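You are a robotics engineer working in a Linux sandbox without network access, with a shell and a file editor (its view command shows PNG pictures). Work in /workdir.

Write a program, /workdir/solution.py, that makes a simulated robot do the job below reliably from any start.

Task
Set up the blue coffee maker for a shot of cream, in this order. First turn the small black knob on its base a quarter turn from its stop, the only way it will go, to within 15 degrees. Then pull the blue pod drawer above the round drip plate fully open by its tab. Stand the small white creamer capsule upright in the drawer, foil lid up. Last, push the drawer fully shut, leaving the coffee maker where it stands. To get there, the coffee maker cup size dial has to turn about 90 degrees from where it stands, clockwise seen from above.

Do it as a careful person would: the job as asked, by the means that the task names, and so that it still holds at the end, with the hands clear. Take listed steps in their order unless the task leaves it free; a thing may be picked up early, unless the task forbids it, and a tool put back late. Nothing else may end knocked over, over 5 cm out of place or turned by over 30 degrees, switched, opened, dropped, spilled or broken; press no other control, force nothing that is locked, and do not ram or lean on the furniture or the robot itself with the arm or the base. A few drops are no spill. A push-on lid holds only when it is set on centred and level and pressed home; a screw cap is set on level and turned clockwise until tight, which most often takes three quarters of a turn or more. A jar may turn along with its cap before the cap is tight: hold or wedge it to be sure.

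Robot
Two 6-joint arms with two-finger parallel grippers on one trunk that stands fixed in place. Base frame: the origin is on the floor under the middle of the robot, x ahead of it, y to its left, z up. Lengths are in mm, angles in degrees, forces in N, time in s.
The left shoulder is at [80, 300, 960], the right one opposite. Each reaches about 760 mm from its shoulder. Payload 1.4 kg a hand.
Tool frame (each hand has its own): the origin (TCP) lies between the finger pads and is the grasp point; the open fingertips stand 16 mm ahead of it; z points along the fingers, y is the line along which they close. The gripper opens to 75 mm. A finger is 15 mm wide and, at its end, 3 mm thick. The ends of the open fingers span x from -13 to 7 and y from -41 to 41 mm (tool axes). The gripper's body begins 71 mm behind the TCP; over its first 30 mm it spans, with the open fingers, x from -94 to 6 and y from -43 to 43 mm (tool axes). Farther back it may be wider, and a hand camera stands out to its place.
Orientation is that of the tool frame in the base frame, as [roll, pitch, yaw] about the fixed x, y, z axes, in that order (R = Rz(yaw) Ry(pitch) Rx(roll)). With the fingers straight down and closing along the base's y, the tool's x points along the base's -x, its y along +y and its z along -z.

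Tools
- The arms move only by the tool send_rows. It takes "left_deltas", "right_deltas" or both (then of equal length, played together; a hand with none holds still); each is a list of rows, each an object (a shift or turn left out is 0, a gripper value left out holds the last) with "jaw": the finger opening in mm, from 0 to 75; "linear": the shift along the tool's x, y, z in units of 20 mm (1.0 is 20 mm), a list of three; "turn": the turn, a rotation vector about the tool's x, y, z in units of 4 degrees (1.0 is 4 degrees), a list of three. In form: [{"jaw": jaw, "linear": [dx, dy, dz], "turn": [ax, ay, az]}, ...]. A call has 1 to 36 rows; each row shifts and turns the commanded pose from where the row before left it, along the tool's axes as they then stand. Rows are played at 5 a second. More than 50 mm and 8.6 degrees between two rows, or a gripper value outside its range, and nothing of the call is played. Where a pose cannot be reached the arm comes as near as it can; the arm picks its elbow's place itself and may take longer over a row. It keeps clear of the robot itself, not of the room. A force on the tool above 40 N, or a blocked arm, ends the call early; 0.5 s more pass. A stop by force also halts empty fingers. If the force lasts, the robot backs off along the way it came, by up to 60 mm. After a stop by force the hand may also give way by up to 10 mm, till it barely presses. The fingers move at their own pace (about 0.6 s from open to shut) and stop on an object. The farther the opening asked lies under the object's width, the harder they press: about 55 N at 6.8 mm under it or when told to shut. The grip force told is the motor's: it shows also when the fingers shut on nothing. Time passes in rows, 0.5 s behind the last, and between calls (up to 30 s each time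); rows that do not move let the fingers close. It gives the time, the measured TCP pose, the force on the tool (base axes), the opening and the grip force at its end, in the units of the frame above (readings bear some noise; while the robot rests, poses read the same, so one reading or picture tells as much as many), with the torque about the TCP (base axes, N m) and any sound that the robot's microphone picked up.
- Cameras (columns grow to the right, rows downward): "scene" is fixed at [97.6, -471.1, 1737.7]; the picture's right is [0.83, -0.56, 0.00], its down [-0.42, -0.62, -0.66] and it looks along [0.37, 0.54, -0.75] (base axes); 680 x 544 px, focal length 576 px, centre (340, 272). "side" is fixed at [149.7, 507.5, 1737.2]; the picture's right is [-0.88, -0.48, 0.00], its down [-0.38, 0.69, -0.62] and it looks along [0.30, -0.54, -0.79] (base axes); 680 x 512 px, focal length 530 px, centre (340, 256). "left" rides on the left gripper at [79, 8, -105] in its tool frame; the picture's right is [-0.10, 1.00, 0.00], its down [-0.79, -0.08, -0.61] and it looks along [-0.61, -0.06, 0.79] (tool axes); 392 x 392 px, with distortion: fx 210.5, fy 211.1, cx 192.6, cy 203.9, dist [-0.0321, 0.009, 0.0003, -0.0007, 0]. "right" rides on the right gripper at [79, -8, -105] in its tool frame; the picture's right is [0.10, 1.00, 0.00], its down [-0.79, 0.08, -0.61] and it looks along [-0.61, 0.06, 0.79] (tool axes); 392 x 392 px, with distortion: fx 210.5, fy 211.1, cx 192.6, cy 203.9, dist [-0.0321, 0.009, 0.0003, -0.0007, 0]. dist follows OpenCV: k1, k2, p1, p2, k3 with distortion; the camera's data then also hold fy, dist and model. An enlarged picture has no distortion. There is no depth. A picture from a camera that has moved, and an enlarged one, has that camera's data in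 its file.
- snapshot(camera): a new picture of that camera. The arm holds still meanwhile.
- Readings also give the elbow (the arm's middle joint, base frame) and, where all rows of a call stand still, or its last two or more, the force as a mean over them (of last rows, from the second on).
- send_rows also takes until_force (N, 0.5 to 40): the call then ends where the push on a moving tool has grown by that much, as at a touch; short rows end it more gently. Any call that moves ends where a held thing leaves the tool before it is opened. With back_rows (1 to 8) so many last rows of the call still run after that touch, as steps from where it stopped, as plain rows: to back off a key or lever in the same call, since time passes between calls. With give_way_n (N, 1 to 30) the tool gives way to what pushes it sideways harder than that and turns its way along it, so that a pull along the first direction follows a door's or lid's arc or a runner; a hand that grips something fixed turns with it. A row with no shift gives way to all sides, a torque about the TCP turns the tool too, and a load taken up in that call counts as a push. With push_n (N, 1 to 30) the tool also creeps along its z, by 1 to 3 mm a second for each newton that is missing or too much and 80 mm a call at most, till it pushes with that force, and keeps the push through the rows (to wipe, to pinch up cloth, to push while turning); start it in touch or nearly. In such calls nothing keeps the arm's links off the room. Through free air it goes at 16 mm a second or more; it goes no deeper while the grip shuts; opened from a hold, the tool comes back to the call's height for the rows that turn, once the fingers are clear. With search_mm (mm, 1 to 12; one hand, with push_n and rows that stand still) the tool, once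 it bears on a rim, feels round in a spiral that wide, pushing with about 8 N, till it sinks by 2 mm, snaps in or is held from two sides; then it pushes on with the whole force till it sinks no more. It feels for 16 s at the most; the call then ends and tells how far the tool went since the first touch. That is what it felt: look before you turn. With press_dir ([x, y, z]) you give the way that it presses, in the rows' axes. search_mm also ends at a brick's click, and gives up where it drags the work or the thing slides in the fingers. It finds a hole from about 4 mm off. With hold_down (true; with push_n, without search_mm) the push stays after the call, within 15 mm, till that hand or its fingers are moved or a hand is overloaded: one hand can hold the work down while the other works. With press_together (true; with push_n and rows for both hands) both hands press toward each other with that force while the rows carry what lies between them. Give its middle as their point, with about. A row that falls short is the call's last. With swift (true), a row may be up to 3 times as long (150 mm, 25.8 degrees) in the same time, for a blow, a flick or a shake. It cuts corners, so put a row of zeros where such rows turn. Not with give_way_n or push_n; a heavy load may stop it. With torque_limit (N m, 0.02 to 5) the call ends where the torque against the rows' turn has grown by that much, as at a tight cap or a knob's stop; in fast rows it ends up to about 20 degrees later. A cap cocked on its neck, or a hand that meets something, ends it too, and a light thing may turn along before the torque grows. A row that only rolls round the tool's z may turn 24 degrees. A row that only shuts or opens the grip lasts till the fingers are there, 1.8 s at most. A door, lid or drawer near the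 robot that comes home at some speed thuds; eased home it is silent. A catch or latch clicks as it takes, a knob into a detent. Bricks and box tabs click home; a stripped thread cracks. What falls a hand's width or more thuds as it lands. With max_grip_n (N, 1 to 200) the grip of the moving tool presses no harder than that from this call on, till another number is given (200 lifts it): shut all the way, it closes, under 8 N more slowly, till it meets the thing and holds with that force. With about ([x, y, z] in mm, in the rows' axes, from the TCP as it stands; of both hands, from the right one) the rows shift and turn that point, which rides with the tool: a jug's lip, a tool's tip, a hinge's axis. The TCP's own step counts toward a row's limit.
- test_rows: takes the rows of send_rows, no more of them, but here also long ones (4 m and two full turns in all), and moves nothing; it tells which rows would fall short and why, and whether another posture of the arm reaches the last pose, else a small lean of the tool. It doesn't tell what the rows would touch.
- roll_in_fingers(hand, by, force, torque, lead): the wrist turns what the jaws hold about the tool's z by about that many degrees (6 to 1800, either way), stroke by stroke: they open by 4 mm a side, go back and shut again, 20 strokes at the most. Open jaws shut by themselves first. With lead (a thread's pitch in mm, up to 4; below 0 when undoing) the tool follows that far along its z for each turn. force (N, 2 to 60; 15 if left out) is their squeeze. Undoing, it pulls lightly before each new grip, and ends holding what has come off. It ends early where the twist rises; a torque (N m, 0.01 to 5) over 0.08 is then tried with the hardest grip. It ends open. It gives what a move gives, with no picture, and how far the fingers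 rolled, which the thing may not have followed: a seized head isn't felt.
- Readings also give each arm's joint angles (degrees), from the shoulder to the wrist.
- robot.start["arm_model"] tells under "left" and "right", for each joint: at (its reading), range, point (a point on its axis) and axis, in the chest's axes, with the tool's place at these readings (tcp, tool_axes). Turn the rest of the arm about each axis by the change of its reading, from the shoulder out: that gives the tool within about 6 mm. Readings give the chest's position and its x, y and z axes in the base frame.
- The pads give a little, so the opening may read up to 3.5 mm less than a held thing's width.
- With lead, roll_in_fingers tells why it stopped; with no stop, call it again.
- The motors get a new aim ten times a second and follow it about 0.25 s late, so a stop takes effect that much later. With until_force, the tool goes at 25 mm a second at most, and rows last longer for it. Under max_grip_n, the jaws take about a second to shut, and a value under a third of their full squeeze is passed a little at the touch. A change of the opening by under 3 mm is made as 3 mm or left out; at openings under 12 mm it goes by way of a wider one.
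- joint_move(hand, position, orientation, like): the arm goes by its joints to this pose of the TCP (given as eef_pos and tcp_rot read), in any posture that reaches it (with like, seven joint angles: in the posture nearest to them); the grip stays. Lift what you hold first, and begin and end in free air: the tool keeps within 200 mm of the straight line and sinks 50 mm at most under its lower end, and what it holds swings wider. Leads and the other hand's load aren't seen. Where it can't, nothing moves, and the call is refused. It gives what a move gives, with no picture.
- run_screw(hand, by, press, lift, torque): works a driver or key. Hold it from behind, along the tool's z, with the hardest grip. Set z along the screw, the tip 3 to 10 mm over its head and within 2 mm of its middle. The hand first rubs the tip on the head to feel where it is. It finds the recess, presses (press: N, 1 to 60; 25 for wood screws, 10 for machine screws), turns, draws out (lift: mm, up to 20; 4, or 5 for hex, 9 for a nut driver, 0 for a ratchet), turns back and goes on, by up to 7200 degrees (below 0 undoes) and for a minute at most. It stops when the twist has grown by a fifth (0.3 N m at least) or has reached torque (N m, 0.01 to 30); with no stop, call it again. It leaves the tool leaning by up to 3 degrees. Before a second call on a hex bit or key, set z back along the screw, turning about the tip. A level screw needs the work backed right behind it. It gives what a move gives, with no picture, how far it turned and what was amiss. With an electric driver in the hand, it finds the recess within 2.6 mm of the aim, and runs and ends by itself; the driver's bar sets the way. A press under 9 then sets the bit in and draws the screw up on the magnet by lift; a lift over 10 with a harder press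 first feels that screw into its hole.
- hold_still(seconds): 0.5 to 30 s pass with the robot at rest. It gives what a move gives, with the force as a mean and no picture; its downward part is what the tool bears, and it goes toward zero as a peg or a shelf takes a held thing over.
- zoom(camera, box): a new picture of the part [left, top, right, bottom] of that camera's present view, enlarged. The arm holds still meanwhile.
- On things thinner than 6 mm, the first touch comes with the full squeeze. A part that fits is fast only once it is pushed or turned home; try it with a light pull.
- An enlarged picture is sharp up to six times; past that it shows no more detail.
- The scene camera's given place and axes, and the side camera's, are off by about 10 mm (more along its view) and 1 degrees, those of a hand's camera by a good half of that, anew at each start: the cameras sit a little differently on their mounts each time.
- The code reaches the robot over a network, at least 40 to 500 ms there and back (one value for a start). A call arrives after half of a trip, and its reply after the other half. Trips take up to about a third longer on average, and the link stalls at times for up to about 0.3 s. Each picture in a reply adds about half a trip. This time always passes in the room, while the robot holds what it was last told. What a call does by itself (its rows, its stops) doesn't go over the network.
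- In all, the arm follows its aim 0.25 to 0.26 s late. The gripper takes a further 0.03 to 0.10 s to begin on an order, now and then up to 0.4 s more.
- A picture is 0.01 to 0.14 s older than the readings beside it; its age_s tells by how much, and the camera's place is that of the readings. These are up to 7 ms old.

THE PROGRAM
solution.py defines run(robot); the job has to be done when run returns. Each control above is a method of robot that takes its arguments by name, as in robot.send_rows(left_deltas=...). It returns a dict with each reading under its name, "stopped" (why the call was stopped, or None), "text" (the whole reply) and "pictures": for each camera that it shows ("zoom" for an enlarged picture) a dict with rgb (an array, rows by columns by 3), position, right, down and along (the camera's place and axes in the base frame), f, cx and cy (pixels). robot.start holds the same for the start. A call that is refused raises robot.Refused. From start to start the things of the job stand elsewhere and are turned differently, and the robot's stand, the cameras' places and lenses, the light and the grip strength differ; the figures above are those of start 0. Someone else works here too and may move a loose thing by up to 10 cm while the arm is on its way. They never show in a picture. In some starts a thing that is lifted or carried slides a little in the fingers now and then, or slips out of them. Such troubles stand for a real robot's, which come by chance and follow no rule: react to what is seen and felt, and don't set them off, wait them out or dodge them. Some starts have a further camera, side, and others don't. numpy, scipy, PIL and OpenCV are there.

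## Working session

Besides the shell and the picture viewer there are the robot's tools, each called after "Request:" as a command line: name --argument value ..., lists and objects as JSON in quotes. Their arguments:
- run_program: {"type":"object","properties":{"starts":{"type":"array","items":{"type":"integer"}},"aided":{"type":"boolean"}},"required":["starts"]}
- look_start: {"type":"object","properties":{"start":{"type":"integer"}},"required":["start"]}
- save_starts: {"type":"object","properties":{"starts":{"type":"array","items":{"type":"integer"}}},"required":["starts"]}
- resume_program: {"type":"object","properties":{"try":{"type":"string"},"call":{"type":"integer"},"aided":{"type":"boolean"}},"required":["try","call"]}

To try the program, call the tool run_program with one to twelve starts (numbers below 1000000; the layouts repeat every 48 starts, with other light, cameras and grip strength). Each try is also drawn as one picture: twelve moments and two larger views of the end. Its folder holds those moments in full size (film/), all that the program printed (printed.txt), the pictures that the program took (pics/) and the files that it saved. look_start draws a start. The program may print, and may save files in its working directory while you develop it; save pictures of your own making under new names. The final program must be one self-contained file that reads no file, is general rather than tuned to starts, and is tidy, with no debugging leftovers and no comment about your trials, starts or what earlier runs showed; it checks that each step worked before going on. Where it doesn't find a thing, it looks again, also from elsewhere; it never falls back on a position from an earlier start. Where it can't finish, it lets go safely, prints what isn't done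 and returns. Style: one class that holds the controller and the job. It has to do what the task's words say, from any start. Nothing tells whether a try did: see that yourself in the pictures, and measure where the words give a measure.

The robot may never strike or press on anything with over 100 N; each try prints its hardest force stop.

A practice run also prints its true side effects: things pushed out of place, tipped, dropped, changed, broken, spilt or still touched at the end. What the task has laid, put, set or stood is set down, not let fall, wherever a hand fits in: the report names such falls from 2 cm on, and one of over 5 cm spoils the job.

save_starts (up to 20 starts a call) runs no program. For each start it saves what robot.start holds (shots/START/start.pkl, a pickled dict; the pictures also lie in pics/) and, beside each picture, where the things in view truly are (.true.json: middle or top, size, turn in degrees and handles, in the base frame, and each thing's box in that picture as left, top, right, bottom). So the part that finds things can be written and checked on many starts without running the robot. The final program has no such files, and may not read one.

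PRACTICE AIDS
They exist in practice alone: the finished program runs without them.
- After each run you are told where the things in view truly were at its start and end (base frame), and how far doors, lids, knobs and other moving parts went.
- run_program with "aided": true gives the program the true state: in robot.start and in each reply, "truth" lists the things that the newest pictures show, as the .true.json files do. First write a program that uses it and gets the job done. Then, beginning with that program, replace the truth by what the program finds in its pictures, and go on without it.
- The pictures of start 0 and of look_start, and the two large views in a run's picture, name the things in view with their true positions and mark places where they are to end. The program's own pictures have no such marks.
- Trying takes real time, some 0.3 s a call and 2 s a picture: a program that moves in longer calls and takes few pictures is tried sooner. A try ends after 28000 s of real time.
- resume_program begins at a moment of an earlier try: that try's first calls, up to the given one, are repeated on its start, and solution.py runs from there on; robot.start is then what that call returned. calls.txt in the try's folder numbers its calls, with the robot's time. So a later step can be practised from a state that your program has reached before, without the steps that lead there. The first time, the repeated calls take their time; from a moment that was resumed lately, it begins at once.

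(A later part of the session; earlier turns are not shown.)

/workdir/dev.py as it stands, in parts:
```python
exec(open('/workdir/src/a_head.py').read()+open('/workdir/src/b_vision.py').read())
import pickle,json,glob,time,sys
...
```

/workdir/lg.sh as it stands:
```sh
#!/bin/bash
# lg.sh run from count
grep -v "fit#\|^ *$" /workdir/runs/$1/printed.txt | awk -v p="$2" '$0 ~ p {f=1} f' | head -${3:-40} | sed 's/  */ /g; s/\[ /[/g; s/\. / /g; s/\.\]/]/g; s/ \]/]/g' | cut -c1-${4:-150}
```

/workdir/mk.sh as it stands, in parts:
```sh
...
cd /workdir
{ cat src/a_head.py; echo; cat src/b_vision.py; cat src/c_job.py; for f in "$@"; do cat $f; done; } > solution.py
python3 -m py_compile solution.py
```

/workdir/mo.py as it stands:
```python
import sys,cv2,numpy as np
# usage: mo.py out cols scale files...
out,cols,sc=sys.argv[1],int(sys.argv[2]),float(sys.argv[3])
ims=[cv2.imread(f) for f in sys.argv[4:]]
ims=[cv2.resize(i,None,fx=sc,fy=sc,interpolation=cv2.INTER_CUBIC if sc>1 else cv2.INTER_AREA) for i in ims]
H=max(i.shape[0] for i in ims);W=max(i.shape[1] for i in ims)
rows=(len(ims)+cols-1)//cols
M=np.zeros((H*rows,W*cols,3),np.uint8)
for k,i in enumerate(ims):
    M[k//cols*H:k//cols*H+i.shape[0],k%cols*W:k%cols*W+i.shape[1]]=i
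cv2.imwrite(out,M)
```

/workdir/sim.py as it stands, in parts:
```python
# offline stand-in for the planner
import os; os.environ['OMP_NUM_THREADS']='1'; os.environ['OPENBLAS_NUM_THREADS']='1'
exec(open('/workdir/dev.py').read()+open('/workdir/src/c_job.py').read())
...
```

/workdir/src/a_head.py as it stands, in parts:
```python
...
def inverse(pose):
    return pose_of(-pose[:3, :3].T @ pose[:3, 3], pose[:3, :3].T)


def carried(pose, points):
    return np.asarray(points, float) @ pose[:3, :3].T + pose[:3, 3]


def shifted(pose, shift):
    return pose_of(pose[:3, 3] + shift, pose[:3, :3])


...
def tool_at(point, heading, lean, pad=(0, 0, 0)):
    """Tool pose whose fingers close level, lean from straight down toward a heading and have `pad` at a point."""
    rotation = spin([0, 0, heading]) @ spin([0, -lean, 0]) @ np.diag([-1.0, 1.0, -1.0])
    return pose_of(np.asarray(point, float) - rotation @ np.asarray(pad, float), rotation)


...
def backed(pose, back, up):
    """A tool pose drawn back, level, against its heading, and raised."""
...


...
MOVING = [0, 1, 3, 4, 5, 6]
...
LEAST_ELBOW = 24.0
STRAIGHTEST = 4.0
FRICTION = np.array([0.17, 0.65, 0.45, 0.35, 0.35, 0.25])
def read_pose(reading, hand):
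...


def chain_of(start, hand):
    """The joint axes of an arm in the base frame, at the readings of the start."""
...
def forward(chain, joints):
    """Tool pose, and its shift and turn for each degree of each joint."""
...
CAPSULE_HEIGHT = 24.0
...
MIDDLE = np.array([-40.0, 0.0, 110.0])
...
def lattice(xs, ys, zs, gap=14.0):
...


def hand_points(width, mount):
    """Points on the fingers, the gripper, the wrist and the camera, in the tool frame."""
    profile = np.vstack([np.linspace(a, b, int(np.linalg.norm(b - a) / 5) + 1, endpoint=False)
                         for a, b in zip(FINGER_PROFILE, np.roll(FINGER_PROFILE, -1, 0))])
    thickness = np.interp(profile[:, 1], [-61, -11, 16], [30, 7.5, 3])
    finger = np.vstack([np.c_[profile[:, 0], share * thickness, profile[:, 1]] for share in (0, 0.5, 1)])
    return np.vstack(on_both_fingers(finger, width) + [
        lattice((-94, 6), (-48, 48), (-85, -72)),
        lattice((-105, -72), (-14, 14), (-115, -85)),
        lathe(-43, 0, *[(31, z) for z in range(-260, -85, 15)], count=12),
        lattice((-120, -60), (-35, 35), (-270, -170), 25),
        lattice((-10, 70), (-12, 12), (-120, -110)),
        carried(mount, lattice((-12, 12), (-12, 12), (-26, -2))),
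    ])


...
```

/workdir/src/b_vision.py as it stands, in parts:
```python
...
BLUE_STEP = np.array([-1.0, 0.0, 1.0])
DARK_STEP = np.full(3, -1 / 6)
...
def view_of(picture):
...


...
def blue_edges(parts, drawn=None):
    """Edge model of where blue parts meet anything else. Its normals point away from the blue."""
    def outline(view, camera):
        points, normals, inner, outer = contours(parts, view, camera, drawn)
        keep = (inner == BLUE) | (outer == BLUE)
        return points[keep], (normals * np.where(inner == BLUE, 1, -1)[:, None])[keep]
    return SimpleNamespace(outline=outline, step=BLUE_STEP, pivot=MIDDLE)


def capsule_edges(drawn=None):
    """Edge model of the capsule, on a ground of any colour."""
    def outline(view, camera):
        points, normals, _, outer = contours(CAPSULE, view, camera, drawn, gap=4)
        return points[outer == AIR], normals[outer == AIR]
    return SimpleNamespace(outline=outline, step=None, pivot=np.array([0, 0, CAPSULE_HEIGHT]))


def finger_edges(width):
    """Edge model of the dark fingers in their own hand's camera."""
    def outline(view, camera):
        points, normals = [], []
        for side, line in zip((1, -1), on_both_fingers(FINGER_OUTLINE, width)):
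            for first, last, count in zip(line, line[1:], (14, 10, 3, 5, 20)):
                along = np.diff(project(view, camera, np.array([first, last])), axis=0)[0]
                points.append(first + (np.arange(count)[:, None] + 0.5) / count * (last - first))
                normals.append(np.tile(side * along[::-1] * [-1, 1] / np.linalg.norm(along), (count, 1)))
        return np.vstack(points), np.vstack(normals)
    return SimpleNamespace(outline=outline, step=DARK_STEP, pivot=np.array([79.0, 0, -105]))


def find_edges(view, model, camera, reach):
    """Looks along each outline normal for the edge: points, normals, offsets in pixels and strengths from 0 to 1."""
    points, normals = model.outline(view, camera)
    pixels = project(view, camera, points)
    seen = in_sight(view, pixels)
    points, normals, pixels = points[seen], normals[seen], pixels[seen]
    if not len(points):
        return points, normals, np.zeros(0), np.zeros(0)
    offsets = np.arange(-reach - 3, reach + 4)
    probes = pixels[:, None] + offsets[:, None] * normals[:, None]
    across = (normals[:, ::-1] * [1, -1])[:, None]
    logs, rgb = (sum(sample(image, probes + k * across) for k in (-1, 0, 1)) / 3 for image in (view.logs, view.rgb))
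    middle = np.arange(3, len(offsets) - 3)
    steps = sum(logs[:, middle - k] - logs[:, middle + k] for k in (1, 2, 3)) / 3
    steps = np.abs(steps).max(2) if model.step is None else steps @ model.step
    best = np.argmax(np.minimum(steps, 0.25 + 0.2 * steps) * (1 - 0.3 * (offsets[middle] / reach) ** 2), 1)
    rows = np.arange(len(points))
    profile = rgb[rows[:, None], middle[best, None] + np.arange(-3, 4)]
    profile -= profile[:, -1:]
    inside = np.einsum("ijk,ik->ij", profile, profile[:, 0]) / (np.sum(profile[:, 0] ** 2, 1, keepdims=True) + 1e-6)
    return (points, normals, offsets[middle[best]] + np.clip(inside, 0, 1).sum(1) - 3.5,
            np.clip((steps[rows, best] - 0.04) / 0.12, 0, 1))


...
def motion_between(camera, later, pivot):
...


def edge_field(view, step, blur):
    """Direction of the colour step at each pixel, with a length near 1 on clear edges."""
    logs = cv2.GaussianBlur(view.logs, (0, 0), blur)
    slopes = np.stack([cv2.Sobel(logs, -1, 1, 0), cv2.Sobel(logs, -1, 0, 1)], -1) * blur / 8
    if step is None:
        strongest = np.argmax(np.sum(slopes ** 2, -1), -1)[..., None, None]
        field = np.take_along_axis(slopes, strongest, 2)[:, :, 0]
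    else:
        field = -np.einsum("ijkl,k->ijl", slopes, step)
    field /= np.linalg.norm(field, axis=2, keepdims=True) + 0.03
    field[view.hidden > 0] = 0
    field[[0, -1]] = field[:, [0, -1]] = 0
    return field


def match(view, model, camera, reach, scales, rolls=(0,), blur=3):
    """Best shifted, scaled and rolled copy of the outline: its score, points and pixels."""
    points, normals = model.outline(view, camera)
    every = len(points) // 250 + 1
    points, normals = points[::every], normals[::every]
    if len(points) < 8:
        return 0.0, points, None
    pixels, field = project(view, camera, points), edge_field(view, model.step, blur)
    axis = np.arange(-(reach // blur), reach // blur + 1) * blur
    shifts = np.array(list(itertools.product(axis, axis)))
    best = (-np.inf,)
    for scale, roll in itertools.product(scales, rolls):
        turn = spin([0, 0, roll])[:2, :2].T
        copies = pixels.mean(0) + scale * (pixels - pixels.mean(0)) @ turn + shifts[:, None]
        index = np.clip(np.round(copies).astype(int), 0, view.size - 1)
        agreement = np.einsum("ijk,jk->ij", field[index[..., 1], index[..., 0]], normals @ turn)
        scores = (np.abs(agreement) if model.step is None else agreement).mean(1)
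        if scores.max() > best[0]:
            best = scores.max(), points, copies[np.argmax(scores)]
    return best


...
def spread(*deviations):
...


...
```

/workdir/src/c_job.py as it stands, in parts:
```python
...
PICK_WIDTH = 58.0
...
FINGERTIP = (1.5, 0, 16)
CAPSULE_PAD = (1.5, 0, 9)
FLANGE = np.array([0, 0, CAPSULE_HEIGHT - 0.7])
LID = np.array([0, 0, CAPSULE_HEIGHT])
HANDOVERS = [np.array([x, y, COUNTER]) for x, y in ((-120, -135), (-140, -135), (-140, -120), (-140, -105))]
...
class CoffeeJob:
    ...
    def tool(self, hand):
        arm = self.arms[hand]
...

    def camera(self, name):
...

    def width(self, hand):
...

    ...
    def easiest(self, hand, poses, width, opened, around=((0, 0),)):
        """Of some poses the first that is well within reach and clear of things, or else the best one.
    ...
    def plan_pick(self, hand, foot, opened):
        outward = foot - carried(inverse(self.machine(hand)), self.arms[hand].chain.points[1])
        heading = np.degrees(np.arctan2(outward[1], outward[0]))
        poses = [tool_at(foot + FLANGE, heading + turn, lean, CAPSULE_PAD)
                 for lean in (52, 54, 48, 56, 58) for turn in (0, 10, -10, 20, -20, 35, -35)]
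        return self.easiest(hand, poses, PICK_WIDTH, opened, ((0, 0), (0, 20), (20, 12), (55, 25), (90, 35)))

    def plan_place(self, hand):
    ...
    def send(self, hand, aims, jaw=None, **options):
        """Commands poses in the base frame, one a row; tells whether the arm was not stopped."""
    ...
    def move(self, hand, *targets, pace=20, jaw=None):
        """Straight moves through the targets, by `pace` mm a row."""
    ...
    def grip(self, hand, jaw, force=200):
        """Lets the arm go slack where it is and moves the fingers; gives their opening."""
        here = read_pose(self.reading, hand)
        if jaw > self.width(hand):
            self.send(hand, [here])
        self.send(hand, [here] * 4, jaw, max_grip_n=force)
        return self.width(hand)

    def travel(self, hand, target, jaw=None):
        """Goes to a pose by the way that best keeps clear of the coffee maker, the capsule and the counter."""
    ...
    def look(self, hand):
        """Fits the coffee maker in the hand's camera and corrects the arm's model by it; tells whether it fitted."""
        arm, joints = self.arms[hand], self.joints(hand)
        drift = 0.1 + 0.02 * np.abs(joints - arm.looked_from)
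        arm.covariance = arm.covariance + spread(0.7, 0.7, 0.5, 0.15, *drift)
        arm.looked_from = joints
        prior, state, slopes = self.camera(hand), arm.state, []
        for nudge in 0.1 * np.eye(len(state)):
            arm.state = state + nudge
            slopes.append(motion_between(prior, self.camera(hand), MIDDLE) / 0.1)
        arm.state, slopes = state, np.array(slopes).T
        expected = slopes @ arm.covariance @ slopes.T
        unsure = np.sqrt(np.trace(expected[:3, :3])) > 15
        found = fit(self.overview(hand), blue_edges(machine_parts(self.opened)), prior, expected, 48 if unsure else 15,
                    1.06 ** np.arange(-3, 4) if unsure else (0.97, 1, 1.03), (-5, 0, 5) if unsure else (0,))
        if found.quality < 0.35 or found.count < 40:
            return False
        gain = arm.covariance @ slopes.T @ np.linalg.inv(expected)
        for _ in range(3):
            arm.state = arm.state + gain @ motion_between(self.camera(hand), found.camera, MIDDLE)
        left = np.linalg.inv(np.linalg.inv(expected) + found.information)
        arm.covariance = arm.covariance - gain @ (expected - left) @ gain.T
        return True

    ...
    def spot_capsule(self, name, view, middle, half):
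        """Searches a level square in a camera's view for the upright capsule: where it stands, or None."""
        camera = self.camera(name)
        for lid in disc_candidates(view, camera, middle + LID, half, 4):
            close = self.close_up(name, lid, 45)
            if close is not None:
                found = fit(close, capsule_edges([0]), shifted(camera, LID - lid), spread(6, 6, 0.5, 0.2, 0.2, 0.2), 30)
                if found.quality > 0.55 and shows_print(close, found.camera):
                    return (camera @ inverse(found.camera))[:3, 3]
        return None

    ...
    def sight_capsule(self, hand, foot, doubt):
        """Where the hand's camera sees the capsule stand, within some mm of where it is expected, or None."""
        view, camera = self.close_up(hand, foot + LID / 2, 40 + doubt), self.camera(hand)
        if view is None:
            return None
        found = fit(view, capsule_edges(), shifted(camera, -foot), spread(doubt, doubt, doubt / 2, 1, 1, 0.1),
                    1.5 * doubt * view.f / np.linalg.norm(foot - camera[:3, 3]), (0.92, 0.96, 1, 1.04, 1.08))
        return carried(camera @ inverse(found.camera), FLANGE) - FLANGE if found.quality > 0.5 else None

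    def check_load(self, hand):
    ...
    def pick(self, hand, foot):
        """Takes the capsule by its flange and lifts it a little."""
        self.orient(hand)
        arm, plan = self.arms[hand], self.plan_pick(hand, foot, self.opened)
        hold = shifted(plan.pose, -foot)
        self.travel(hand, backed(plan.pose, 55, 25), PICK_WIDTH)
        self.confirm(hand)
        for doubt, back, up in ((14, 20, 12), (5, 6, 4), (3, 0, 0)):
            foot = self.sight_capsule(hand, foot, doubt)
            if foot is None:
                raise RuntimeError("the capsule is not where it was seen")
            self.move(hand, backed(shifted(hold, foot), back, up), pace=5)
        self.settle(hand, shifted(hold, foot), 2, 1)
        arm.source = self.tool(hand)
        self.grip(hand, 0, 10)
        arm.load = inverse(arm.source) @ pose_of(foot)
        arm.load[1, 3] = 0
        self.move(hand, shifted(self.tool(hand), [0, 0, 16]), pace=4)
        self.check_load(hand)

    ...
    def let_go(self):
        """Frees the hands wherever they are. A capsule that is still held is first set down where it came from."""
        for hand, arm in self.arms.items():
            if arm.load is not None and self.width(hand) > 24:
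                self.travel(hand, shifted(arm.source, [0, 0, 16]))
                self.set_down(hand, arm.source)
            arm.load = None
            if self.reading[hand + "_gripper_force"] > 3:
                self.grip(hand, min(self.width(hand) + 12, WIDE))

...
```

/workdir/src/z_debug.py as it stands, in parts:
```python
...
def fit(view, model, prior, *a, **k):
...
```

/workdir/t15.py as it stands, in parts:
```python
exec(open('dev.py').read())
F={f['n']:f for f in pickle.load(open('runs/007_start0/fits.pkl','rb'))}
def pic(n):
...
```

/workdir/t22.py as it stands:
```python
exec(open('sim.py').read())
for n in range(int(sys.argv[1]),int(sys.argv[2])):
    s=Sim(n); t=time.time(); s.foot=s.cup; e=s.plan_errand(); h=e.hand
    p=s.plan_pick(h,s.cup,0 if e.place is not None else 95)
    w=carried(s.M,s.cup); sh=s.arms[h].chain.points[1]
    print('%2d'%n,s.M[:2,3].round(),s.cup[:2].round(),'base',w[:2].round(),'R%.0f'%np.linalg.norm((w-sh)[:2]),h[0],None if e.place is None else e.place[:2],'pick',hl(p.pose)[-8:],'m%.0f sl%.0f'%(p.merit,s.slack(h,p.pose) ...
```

View /tmp/m.png

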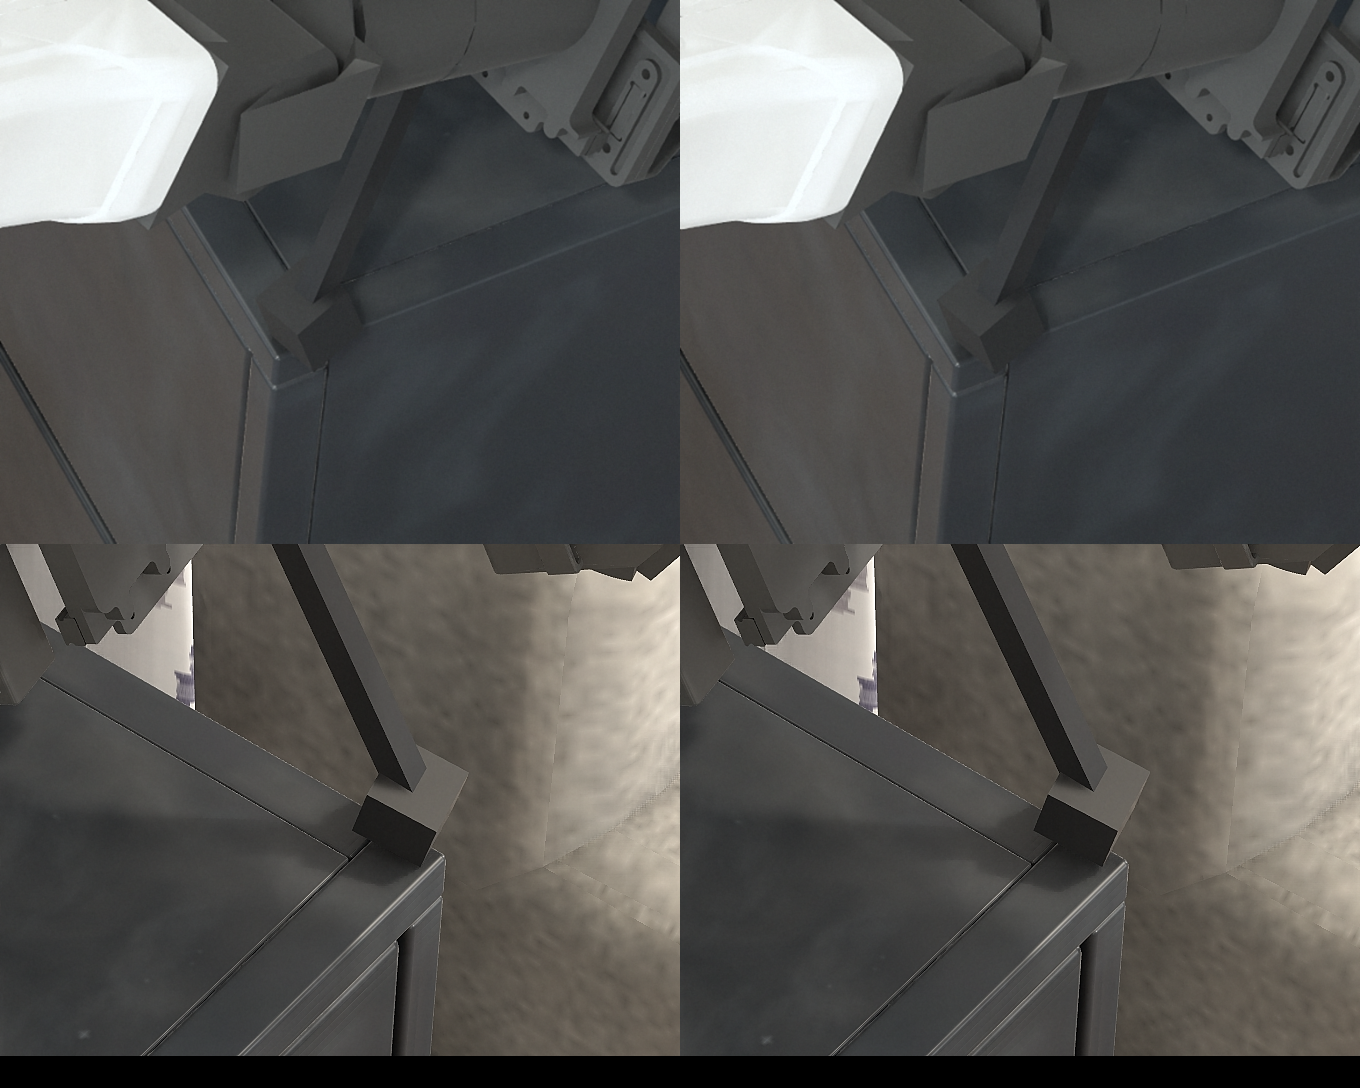

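```bash
cd /workdir && grep "^q0\|joints\|^EL\|^X" runs/012_start33/printed.txt | sed 's/  */ /g' | cut -c1-200; ./lg.sh 011_start33 "plan_errand" 30 170; python3 - <<'E'
exec(open('/workdir/dev.py').read())
for n in range(0,40,4):
    s=pickle.load(open(f'shots/{n}/start.pkl','rb'))
    o=[]
    for h in ('left','right'):
        c=chain_of(s,h); P=c.points
        o.append((np.linalg.norm(P[2]-P[1]).round(1),np.linalg.norm(P[3]-P[2]).round(1),np.linalg.norm(c.tool[:3,3]-P[3]).round(1),(read_pose(s,h)-forward(c,np.array(s[h+'_joint angles'])[MOVING])[0])[:3,3]))
    print(n,*o[0],*o[1])
E
```

```text
q0 [14.1 42. 54.1 27.5 87.2 -2.2] [14.1, 42.0, 0.0, 53.9, 27.6, 87.2, -2.2]
EL 30 test: every row is in reach
 joints [14.1, 53.2, 0.0, 29.7, 40.1, 87.2, -2.3] read-goal [-0.5 0.1 5.6] ["right joints allow a turn about the tool's z of: [120.0, -110.0]"]
EL 24 test: every row is in reach
 joints [14.2, 56.1, 0.0, 23.8, 43.2, 87.2, -2.3] read-goal [-0.6 0.2 5. ] ["right joints allow a turn about the tool's z of: [120.0, -110.0]"]
EL 20 test: every row is in reach
 joints [14.2, 57.1, 0.0, 21.5, 44.4, 87.2, -2.3] read-goal [-1. 0.2 5.3] ["right joints allow a turn about the tool's z of: [120.0, -110.0]"]
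EL 16 test: every row is in reach
 joints [14.2, 58.5, 0.0, 18.9, 45.6, 87.2, -2.3] read-goal [-0.4 0.6 5. ] ["right joints allow a turn about the tool's z of: [120.0, -110.0]"]
EL 12 test: every row is in reach
 joints [14.3, 58.9, 0.0, 17.6, 46.4, 87.2, -2.3] read-goal [-0.7 1.1 6.2] ["right joints allow a turn about the tool's z of: [120.0, -110.0]"]
EL 8 test: every row is in reach
 joints [14.1, 59.0, 0.0, 17.1, 46.7, 87.1, -2.3] read-goal [-0.1 0.1 7. ] ["right joints allow a turn about the tool's z of: [120.0, -110.0]"]
EL 4 test: every row is in reach
 joints [14.2, 59.3, 0.0, 17.6, 46.8, 87.2, -2.3] read-goal [0.5 0.4 0.5] ["right joints allow a turn about the tool's z of: [120.0, -110.0]"]
X 3 test: every row is in reach
 joints [14.2, 59.4, 0.0, 16.8, 46.7, 87.2, -2.3] read-goal [1.7 0.9 6.3] ["right joints allow a turn about the tool's z of: [120.0, -110.0]"]
X 8 test: right hand would fall short: row 1 (row 1: the arm is stretched; short by 3.0 mm and 0.0 degrees; no clear posture reaches the last pose from here; it does with the tool turned by [5.0, -14.
 joints [14.2, 60.1, 0.0, 15.9, 46.7, 87.2, -2.3] read-goal [3.2 1.7 4.5] ["right joints allow a turn about the tool's z of: [120.0, -110.0]"]
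>> plan_errand -> namespace(hand='right', place=array([-120., -135., -3]))
t80.9 rise r n11 [-279.3 -364.1 148.7] h17.6 l55.3 r-0.1 miss [0.3 0 2.4] e [-0.1 -0.6 -0.1 -0.4 -0.2 -0.1] el116 F [1 1 1] w 75.0 0.1 
t84.2 travel r n10 [-235.3 -190.1 155.7] h34.9 l59.6 r0.0 miss [-0.3 -0.1 -4.3] e [0.1 0.6 -1.1 -0.1 0.2 -0.1] el104 F [-4 -3 -3] w 75.0 0.1 
 look r shift [-2.1 -8.9 6.7] [0.9 -1 -1.3]
t87.8 travel r n6 [-161.6 -179.2 113.8] h40.1 l52.3 r0.1 miss [3.4 0.8 -1.2] e [0 0.1 -0.6 0.9 -0 -0.2] el85 F [-5 -1 -3] w 75.0 0.0 
 look r shift [-0.1 1.2 -2.4] [0 -0.1 0]
t92.0 travel r n9 [1.1 -175.3 53.7] h23.9 l54.3 r-0.2 miss [2.8 0.5 1.8] e [-0.1 -0.2 1.2 -0.3 0.3 0.5] el41 F [1 1 2] w 58.0 0.0 
 look r shift [2.2 2.2 -1.1] [0.2 -0.2 0.1]
>> sight_capsule right 14 -> None
!! ferry the capsule is not where it was seen
t98.2 travel r n17 [-283 -371.6 142.6] h17.7 l55.1 r0.0 miss [-0.5 -0.3 0.8] e [-0.1 -0.5 0.9 0.2 -0.2 -0.2] el116 F [4 1 2] w 75.0 0.0 
t101.2 park r n11 [-249.3 -391.3 -60.5] h6.9 l0.8 r-0.5 miss [1.1 -1.1 1.9] e [0 0.3 0.5 -0.5 0.2 0.2] el92 F [-8 2 -1] w 75.0 0.1 
>> survey -> False
>> spot_capsule scene 300 -> [54.5 -151 -3]
>> plan_errand -> namespace(hand='right', place=array([-120., -135., -3]))
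t109.0 rise r n11 [-282.5 -372.7 143.1] h17.6 l55.2 r-0.0 miss [-0.1 -1.3 1.3] e [0.2 -0.5 -0.3 -0.6 -0.1 -0.1] el116 F [2 1 -1] w 75.0 0.0 
t114.3 travel r n17 [-1.4 -176.9 53.4] h23.7 l54.1 r0.1 miss [0.1 -0.8 1.6] e [0.2 0.7 -0.2 0.1 -0 -0.2] el44 F [-9 -3 -2] w 58.0 0.0 
 look r shift [2 -2.2 -0.2] [0.1 -0.2 -0.2]
>> sight_capsule right 14 -> [46.8 -147.4 -1.9]
t117.8 pick r n7 [11.7 -164.6 12.7] h23.9 l50.2 r0.1 miss [-11 -6.4 -27.2] e [0.3 4.7 -3.4 4.2 0.2 -0.2] el21 F [-6 -2 4] w 58.0 0.2 
>> sight_capsule right 5 -> [44.6 -146.9 -4.2]
t120.6 pick r n7 [12.4 -163.4 14.2] h23.8 l50.8 r-0.4 miss [-20.9 -11.4 -15.5] e [0.3 5 -6.8 5.5 -0.3 -0.2] el24 F [-8 -4 1] w 58.0 0.1 
>> sight_capsule right 3 -> [45.1 -146.7 -2.8]
t123.5 pick r n7 [11 -162.2 12.1] h23.9 l50.1 r-0.0 miss [-28.2 -12.8 -14.9] e [0.2 4 0.3 3.6 -0.6 -0.1] el17 F [-1 -1 5] w 58.0 0.1 
t125.7 settle r n6 [12.5 -162.2 12.1] h24.2 l50.8 r0.5 miss [-26.7 -12.9 -14.9] e [0.2 7.5 -6.1 8.4 -0.1 -0.5] el24 F [4 0 8] w 58.0 0.0 
t127.8 grip r n4 [12.5 -165.5 16] h23.4 l51.1 r0.1 miss e [0.1 1.7 -2.7 1.2 -0.9 -0.2] el27 F [10 2 2] w 32.1 0.0 
t129.3 pick r n4 [9.7 -167.6 16.1] h23.3 l49.6 r-0.2 miss [-2.8 -2 -15.9] e [0 1.9 1 2.5 -0.9 -0.1] el16 F [-4 -1 5] w 7.0 0.5 
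!! check_load the right hand does not hold the capsule
!! ferry the right hand does not hold the capsule
t134.9 travel r n18 [-285.1 -371.6 142.3] h17.5 l55.1 r0.1 miss [-3.1 0.9 1.1] e [-0.6 -0 0.7 -0.1 -0.7 -0.6] el117 F [2 1 3] w 75.0 0.1 
0 264.0 252.2 244.3 [-0.3 -0.2 -0.1] 264.0 252.2 244.3 [ 0.4 -0.5 -0. ]
4 264.0 252.2 244.3 [-0.2  0.  -0.3] 264.0 252.2 244.2 [ 0.3  0.1 -0.1]
8 264.0 252.3 244.4 [-0.3 -0.1 -0.1] 264.0 252.2 244.3 [ 0.3 -0.4 -0.2]
12 264.0 252.2 244.2 [-0.   0.5  0.4] 263.9 252.3 244.3 [-0.1  0.4  0.1]
16 263.9 252.3 244.3 [0.1 0.2 0.3] 264.0 252.2 244.3 [-0.2  0.3  0.1]
20 264.0 252.3 244.3 [ 0.2 -0.2  0.2] 264.0 252.2 244.4 [-0.2  0.1 -0.2]
24 264.0 252.3 244.3 [ 0.1 -0.1  0. ] 263.9 252.3 244.3 [-0.5  0.2 -0.2]
28 264.0 252.3 244.3 [0.2 0.5 0.5] 264.0 252.2 244.3 [-0.4 -0.1 -0.3]
32 264.0 252.3 244.3 [ 0.3 -0.3 -0.1] 263.9 252.3 244.3 [ 0.2 -0.5  0.6]
36 264.0 252.2 244.3 [ 0.3  0.  -0.4] 264.0 252.2 244.2 [ 0.2 -0.  -0.1]
```

```bash
cd /workdir && grep "sight_capsule" runs/011_start33/printed.txt | grep fit | head -8; f=$(grep "sight_capsule" runs/011_start33/printed.txt | grep fit | head -4 | sed 's/.*fit#\([0-9]*\).*/\1/' | while read n; do printf "runs/011_start33/fit%03d.jpg " $n; done); python3 mo.py /tmp/m.png 4 0.8 $f
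```

```text
   fit#21 sight_capsule q0.44 n93 motion [19.  14.4 -6.6 -0.1  0.4  0. ]
   fit#26 sight_capsule q0.56 n110 motion [-7.7  3.5  1.1  0.1  0.1 -0. ]
   fit#27 sight_capsule q0.93 n129 motion [-2.1  0.5 -2.3 -0.5  0.2  0. ]
   fit#28 sight_capsule q0.93 n134 motion [ 0.4  0.2  1.4 -0.6  0.3  0. ]
   fit#33 sight_capsule q0.50 n96 motion [15.3 12.6 -5.3 -0.3  0.4  0. ]
   fit#34 sight_capsule q0.85 n146 motion [-23.6  -8.9   2.1  -0.9   0.9  -0. ]
   fit#35 sight_capsule q0.93 n136 motion [-0.4 -0.1  3.5 -0.6  0.6  0. ]
   fit#40 sight_capsule q0.99 n113 motion [-6.9  3.6  0.7  0.1 -0.3 -0. ]
```

View /tmp/m.png

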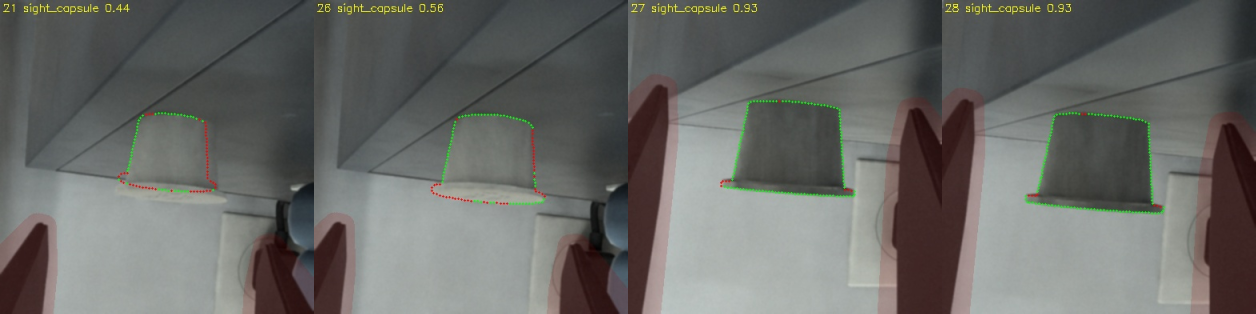

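```bash
cd /workdir && cat > t24.py <<'E'
import os; os.environ['OMP_NUM_THREADS']='1'
src=open('dev.py').read()
exec(src)
def load(d):
    v=view_of(dict(rgb=d['rgb'],f=d['f'],cx=d['centre'][0],cy=d['centre'][1])); v.hidden=np.unpackbits(d['hidden'])[:v.hidden.size].reshape(v.hidden.shape); return v
import re
code=open('src/b_vision.py').read()
rows=[]
for r in sorted(glob.glob('runs/01[01]_*')):
    L=pickle.load(open(r+'/fits.pkl','rb')); k=0; prev=-9
    for d in L:
        if d['who']=='sight_capsule':
            k=k+1 if d['n']==prev+1 else 0; prev=d['n']
            if k==0: rows.append((r,d))
for gain in (1,2,3):
    G=dict(globals()); exec(code.replace("steps = np.abs(steps).max(2) if","steps = %f*np.abs(steps).max(2) if"%gain).replace("keepdims=True) + 0.03","keepdims=True) + (0.03/%f if step is None else 0.03)"%gain),G)
    print('gain',gain)
    for r,d in rows:
        v=load(d); doubt=14
        f=G['fit'](v,G['capsule_edges'](),d['prior'],spread(doubt,doubt,doubt/2,1,1,0.1),1.5*doubt*v.f/np.linalg.norm(d['prior'][:3,3]),(0.92,0.96,1,1.04,1.08))
        # a wrong place for comparison
        p2=shifted(d['prior'],[0,0,0]); 
        print('  ',r[5:],d['n'],'q%.2f'%f.quality,motion_between(d['prior'],f.camera,np.array([0,0,24.]))[:3],end=';')
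    print()
E
python3 t24.py
```

```text
gain 1
   010_start0 21 q0.80 [-3.5 -1.5  1. ];   010_start11 15 q0.83 [-3.5 -1.1  0.8];   010_start11 29 q0.76 [-0.1  0.2  1. ];   010_start26 15 q0.99 [-1.6  0.3  1.2];   010_start26 29 q0.97 [-3.5 -0.3  0.6];   011_start2 21 q0.98 [-5.5 -0.3  0.8];   011_start2 43 q0.95 [-3.3  0.9  1. ];   011_start22 30 q0.95 [-3.1 -0.3  1.7];   011_start28 33 q0.99 [-6.6  0.6 -0. ];   011_start3 30 q1.00 [-1.3  3.1  1. ];   011_start33 21 q0.44 [19.  14.4 -6.6];   011_start33 26 q0.56 [-7.7  3.5  1.1];   011_start33 33 q0.50 [15.3 12.6 -5.3];   011_start33 40 q0.99 [-6.9  3.6  0.7];   011_start33 47 q1.00 [-7.5  3.3  0.6];   011_start33 54 q0.47 [19.2 15.3 -6.6];   011_start5 21 q0.91 [-1.7 -1.5  0.3];
gain 2
   010_start0 21 q0.87 [-3.2 -1.4  1. ];   010_start11 15 q0.95 [-3.6 -1.1  0.8];   010_start11 29 q0.85 [0.  0.1 1. ];   010_start26 15 q1.00 [-1.7  0.3  1.2];   010_start26 29 q0.97 [-3.5 -0.3  0.6];   011_start2 21 q0.99 [-5.5 -0.3  0.8];   011_start2 43 q0.96 [-3.3  0.9  1. ];   011_start22 30 q0.97 [-3.2 -0.2  1.7];   011_start28 33 q0.99 [-6.6  0.6 -0. ];   011_start3 30 q1.00 [-1.3  3.1  1. ];   011_start33 21 q0.59 [11.8 11.3 -4.6];   011_start33 26 q0.79 [-7.8  3.5  1.1];   011_start33 33 q0.65 [15.  12.5 -5.2];   011_start33 40 q1.00 [-6.9  3.6  0.7];   011_start33 47 q1.00 [-7.5  3.3  0.6];   011_start33 54 q0.64 [15.3 13.6 -5.5];   011_start5 21 q0.99 [-1.7 -1.6  0.3];
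gain 3
   010_start0 21 q0.88 [-3.1 -1.3  1. ];   010_start11 15 q0.98 [-3.6 -1.1  0.8];   010_start11 29 q0.88 [0.1 0.1 1. ];   010_start26 15 q1.00 [-1.7  0.3  1.2];   010_start26 29 q0.97 [-3.5 -0.3  0.6];   011_start2 21 q0.99 [-5.5 -0.3  0.8];   011_start2 43 q0.96 [-3.3  0.9  1. ];   011_start22 30 q0.97 [-3.2 -0.2  1.7];   011_start28 33 q0.99 [-6.6  0.6 -0. ];   011_start3 30 q1.00 [-1.3  3.1  1. ];   011_start33 21 q0.66 [ 9.5 10.3 -3.9];   011_start33 26 q0.83 [-7.8  3.6  1.1];   011_start33 33 q0.70 [14.6 12.3 -5.1];   011_start33 40 q1.00 [-6.9  3.6  0.7];   011_start33 47 q1.00 [-7.5  3.3  0.6];   011_start33 54 q0.70 [15.1 13.5 -5.4];   011_start5 21 q0.99 [-1.7 -1.6  0.3];
```

```bash
cd /workdir && cat > t25.py <<'E'
exec(open('t24.py').read().split("for gain in")[0])
rows=[x for x in rows if '33' in x[0]]
for gain in (1,2,3):
    G=dict(globals()); exec(code.replace("steps = np.abs(steps).max(2) if","steps = %f*np.abs(steps).max(2) if"%gain).replace("keepdims=True) + 0.03","keepdims=True) + (0.03/%f if step is None else 0.03)"%gain),G)
    for doubt,dz in ((14,7),(8,2),(6,1)):
        print('gain',gain,doubt,dz,end=': ')
        for r,d in rows:
            v=load(d)
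            f=G['fit'](v,G['capsule_edges'](),d['prior'],spread(doubt,doubt,dz,1,1,0.1),20*v.f/np.linalg.norm(d['prior'][:3,3]),(0.96,1,1.04))
            print(d['n'],'q%.2f'%f.quality,motion_between(d['prior'],f.camera,np.array([0,0,24.]))[:3].round(),end='; ')
        print()
    print('true start',end=': ')
    for r,d in rows:
        v=load(d); c=shifted(d['prior'],[7.5,-3.5,-0.8]); f=G['refine'](v,G['capsule_edges'](),c,c,np.linalg.inv(spread(3,3,2,1,1,0.1)))
        print(d['n'],'q%.2f'%f.quality,motion_between(d['prior'],f.camera,np.array([0,0,24.]))[:3].round(),end='; ')
    print()
d=rows[0][1]; cv2.imwrite('/tmp/m.png',cv2.resize(d['rgb'][100:300,100:320,::-1],None,fx=3,fy=3))
E
python3 t25.py
```

```text
gain 1 14 7: 21 q0.47 [11. 11. -4.]; 26 q0.56 [-8.  4.  1.]; 33 q0.57 [-7.  3.  1.]; 40 q0.99 [-7.  4.  1.]; 47 q1.00 [-8.  3.  1.]; 54 q0.57 [-7.  3.  1.]; 
gain 1 8 2: 21 q0.39 [-4.  4.  0.]; 26 q0.57 [-7.  4.  1.]; 33 q0.57 [-7.  3.  1.]; 40 q0.99 [-7.  4.  1.]; 47 q1.00 [-7.  3.  1.]; 54 q0.57 [-7.  4.  1.]; 
gain 1 6 1: 21 q0.55 [-7.  3.  1.]; 26 q0.58 [-6.  4.  1.]; 33 q0.58 [-6.  4.  1.]; 40 q0.99 [-7.  4.  1.]; 47 q1.00 [-7.  3.  1.]; 54 q0.57 [-7.  4.  1.]; 
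true start: 21 q0.55 [-8.  3.  1.]; 26 q0.56 [-8.  4.  1.]; 33 q0.57 [-7.  3.  1.]; 40 q0.99 [-7.  4.  1.]; 47 q1.00 [-8.  3.  1.]; 54 q0.57 [-7.  3.  1.]; 
gain 2 14 7: 21 q0.61 [ 9. 10. -4.]; 26 q0.79 [-8.  4.  1.]; 33 q0.79 [-7.  3.  1.]; 40 q1.00 [-7.  4.  1.]; 47 q1.00 [-8.  3.  1.]; 54 q0.84 [-7.  3.  1.]; 
gain 2 8 2: 21 q0.51 [ 3.  7. -2.]; 26 q0.78 [-8.  4.  1.]; 33 q0.79 [-7.  3.  1.]; 40 q1.00 [-7.  4.  1.]; 47 q1.00 [-7.  3.  1.]; 54 q0.84 [-7.  4.  1.]; 
gain 2 6 1: 21 q0.79 [-7.  3.  1.]; 26 q0.81 [-7.  4.  1.]; 33 q0.79 [-6.  3.  1.]; 40 q1.00 [-7.  4.  1.]; 47 q1.00 [-7.  3.  1.]; 54 q0.85 [-7.  4.  1.]; 
true start: 21 q0.82 [-8.  3.  1.]; 26 q0.79 [-8.  4.  1.]; 33 q0.78 [-7.  3.  1.]; 40 q1.00 [-7.  4.  1.]; 47 q1.00 [-8.  3.  1.]; 54 q0.84 [-7.  3.  1.]; 
gain 3 14 7: 21 q0.70 [ 9. 10. -4.]; 26 q0.83 [-8.  4.  1.]; 33 q0.84 [-7.  3.  1.]; 40 q1.00 [-7.  4.  1.]; 47 q1.00 [-8.  3.  1.]; 54 q0.89 [-7.  3.  1.]; 
gain 3 8 2: 21 q0.58 [ 5.  8. -3.]; 26 q0.82 [-7.  4.  1.]; 33 q0.85 [-7.  3.  1.]; 40 q1.00 [-7.  4.  1.]; 47 q1.00 [-7.  3.  1.]; 54 q0.89 [-7.  4.  1.]; 
gain 3 6 1: 21 q0.51 [-3.  5. -0.]; 26 q0.84 [-7.  4.  1.]; 33 q0.84 [-6.  3.  1.]; 40 q1.00 [-7.  4.  1.]; 47 q1.00 [-7.  3.  1.]; 54 q0.90 [-7.  4.  1.]; 
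true start: 21 q0.87 [-8.  3.  1.]; 26 q0.83 [-8.  4.  1.]; 33 q0.84 [-7.  3.  1.]; 40 q1.00 [-7.  4.  1.]; 47 q1.00 [-8.  3.  1.]; 54 q0.89 [-7.  3.  1.]; 
```

View /tmp/m.png

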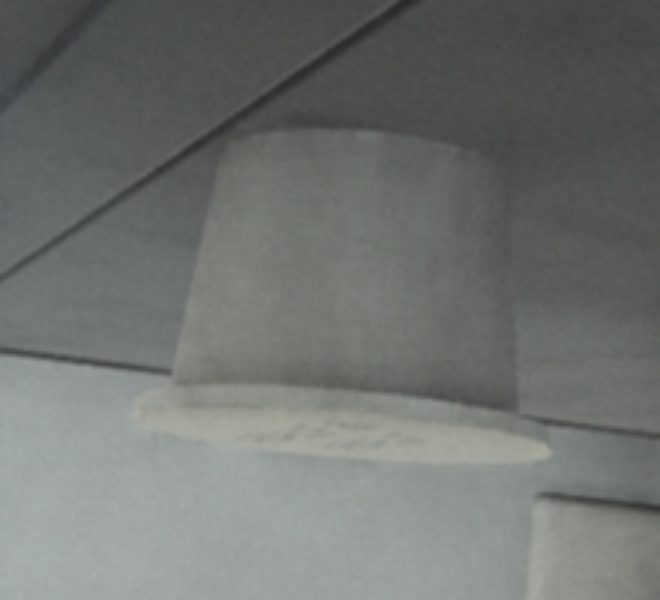

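```bash
cd /workdir && python3 - <<'E'
import re
def sub(f,a,b,n=1):
    s=open(f).read(); assert s.count(a)>=1,(f,a); assert n!=1 or s.count(a)==1,(f,a,s.count(a)); open(f,'w').write(s.replace(a,b))
A,B,C='src/a_head.py','src/b_vision.py','src/c_job.py'
sub(A,"STRAIGHTEST = 4.0","STRAIGHTEST = 18.0")
sub(A,"lattice((-12, 12), (-12, 12), (-26, -2))","lattice((-12, 12), (-12, 12), (-16, 0))")
sub(B,"step=BLUE_STEP, pivot=MIDDLE)","step=BLUE_STEP, gain=1, pivot=MIDDLE)")
sub(B,"step=None, pivot=np.array([0, 0, CAPSULE_HEIGHT]))","step=None, gain=gain, pivot=np.array([0, 0, CAPSULE_HEIGHT]))")
sub(B,"def capsule_edges(drawn=None):","def capsule_edges(drawn=None, gain=2.2):")
sub(B,"step=DARK_STEP, pivot","step=DARK_STEP, gain=1, pivot")
sub(B,"    steps = np.abs(steps).max(2) if model.step is None else steps @ model.step","    steps = model.gain * (np.abs(steps).max(2) if model.step is None else steps @ model.step)")
sub(B,"def edge_field(view, step, blur):","def edge_field(view, step, blur, gain=1):")
sub(B,"keepdims=True) + 0.03\n","keepdims=True) + 0.03 / gain\n")
sub(B,"edge_field(view, model.step, blur)","edge_field(view, model.step, blur, model.gain)")
sub(C,"capsule_edges([0])","capsule_edges([0], 1)")
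sub(C,'''        found = fit(view, capsule_edges(), shifted(camera, -foot), spread(doubt, doubt, doubt / 2, 1, 1, 0.1),
                    1.5 * doubt * view.f / np.linalg.norm(foot - camera[:3, 3]), (0.92, 0.96, 1, 1.04, 1.08))
        return carried(camera @ inverse(found.camera), FLANGE) - FLANGE if found.quality > 0.5 else None
''','''        reach = 2 * doubt * view.f / np.linalg.norm(foot - camera[:3, 3])
        fits = [fit(view, capsule_edges(), shifted(camera, -foot), spread(doubt, doubt, 2.5, 1, 1, 0.1), reach, [scale])
                for scale in (0.94, 1, 1.06)]
        found = max(fits, key=lambda found: found.quality)
        return carried(camera @ inverse(found.camera), FLANGE) - FLANGE if found.quality > 0.6 else None
''')
sub(C,"CAPSULE_PAD = (1.5, 0, 9)\n","CAPSULE_PAD = (1.5, 0, 9)\nFAR_PAD = (2, 0, 13.5)\n")
sub(C,'''        poses = [tool_at(foot + FLANGE, heading + turn, lean, CAPSULE_PAD)
                 for lean in (52, 54, 48, 56, 58) for turn in (0, 10, -10, 20, -20, 35, -35)]
        return self.easiest(hand, poses, PICK_WIDTH, opened, ((0, 0), (0, 20), (20, 12), (55, 25), (90, 35)))
''','''        for pad in (CAPSULE_PAD, FAR_PAD):
            poses = [tool_at(foot + FLANGE, heading + turn, lean, pad)
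                     for lean in (52, 54, 48, 56, 57, 58, 59, 60) for turn in (0, 10, -10, 20, -20, 35, -35)]
            plan = self.easiest(hand, poses, PICK_WIDTH, opened, ((0, 0), (10, 15), (20, 12), (55, 25), (90, 35)))
            if not -40 < plan.merit < 5:
                break
        plan.merit -= 8 * (pad == FAR_PAD)
        return plan
''')
sub(C,'''        self.send(hand, [here] * 4, jaw, max_grip_n=force)
''','''        for _ in range(3):
            self.send(hand, [here] * 4, jaw, max_grip_n=force)
            if abs(self.width(hand) - jaw) < 3 or self.reading[hand + "_gripper_force"] > min(force / 2, 10):
                break
''')
sub(C,"((14, 20, 12), (5, 6, 4), (3, 0, 0))","((10, 20, 12), (5, 6, 4), (3, 0, 0))")
sub(C,'''        arm.source = self.tool(hand)
        self.grip(hand, 0, 10)
''','''        arm.source = self.tool(hand)
        if np.linalg.norm(arm.source[:3, 3] - hold[:3, 3] - foot) > 5:
            raise RuntimeError(f"the {hand} hand does not get to the capsule")
        self.grip(hand, 0, 10)
''')
sub(C,"self.move(hand, shifted(self.tool(hand), [0, 0, 16]), pace=4)","self.move(hand, backed(self.tool(hand), 8, 16), pace=4)")
sub(C,"self.travel(hand, shifted(arm.source, [0, 0, 16]))","self.travel(hand, backed(arm.source, 8, 16))")
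E
for k in 0 20; do python3 t22.py $k $((k+20)) > /tmp/o$k.txt & done; wait; cat /tmp/o0.txt /tmp/o20.txt | grep -v "l52 m2"; ./mk.sh src/z_debug.py
```

```text
 2 [691.  54.] [ -17. -118.] base [660. -61.] R627 r [-120. -135.] pick  h29 l52 m19 sl19 3.0s
 5 [691.  54.] [  13. -107.] base [691. -54.] R659 r [-120. -135.] pick  h29 l57 m7 sl10 3.0s
11 [741.   4.] [ -22. -133.] base [ 703. -125.] R647 r None pick  h23 l56 m11 sl17 3.9s
15 [741.   4.] [ -24. -125.] base [ 702. -117.] R648 r None pick  h23 l56 m11 sl16 3.9s
16 [741. 104.] [ -81. -129.] base [645. -14.] R633 r [-120. -135.] pick  h34 l54 m18 sl22 2.7s
20 [691. 104.] [ -63. -156.] base [610. -43.] R631 l None pick h-16 l54 m17 sl23 1.2s
23 [641.  54.] [ -69. -125.] base [557. -62.] R599 l None pick ] h5 l52 m18 sl18 1.7s
25 [741.  54.] [ -39. -169.] base [ 682. -109.] R632 r [-140. -135.] pick  h25 l54 m18 sl23 3.4s
27 [691.  54.] [  32. -159.] base [ 703. -108.] R652 r [-120. -135.] pick  h24 l56 m11 sl12 2.5s
30 [641. 104.] [  21. -121.] base [647. -19.] R633 r [-120. -135.] pick  h33 l54 m17 sl23 3.0s
32 [741.  54.] [ -27. -137.] base [698. -79.] R656 r [-140. -135.] pick  h17 l57 m8 sl10 3.2s
33 [691.  54.] [  49. -146.] base [722. -97.] R673 r [-120. -135.] pick  h25 l59 m-4 sl4 2.9s
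34 [691.  54.] [  34. -154.] base [ 706. -103.] R656 r [-120. -135.] pick  h24 l57 m8 sl13 2.4s
```

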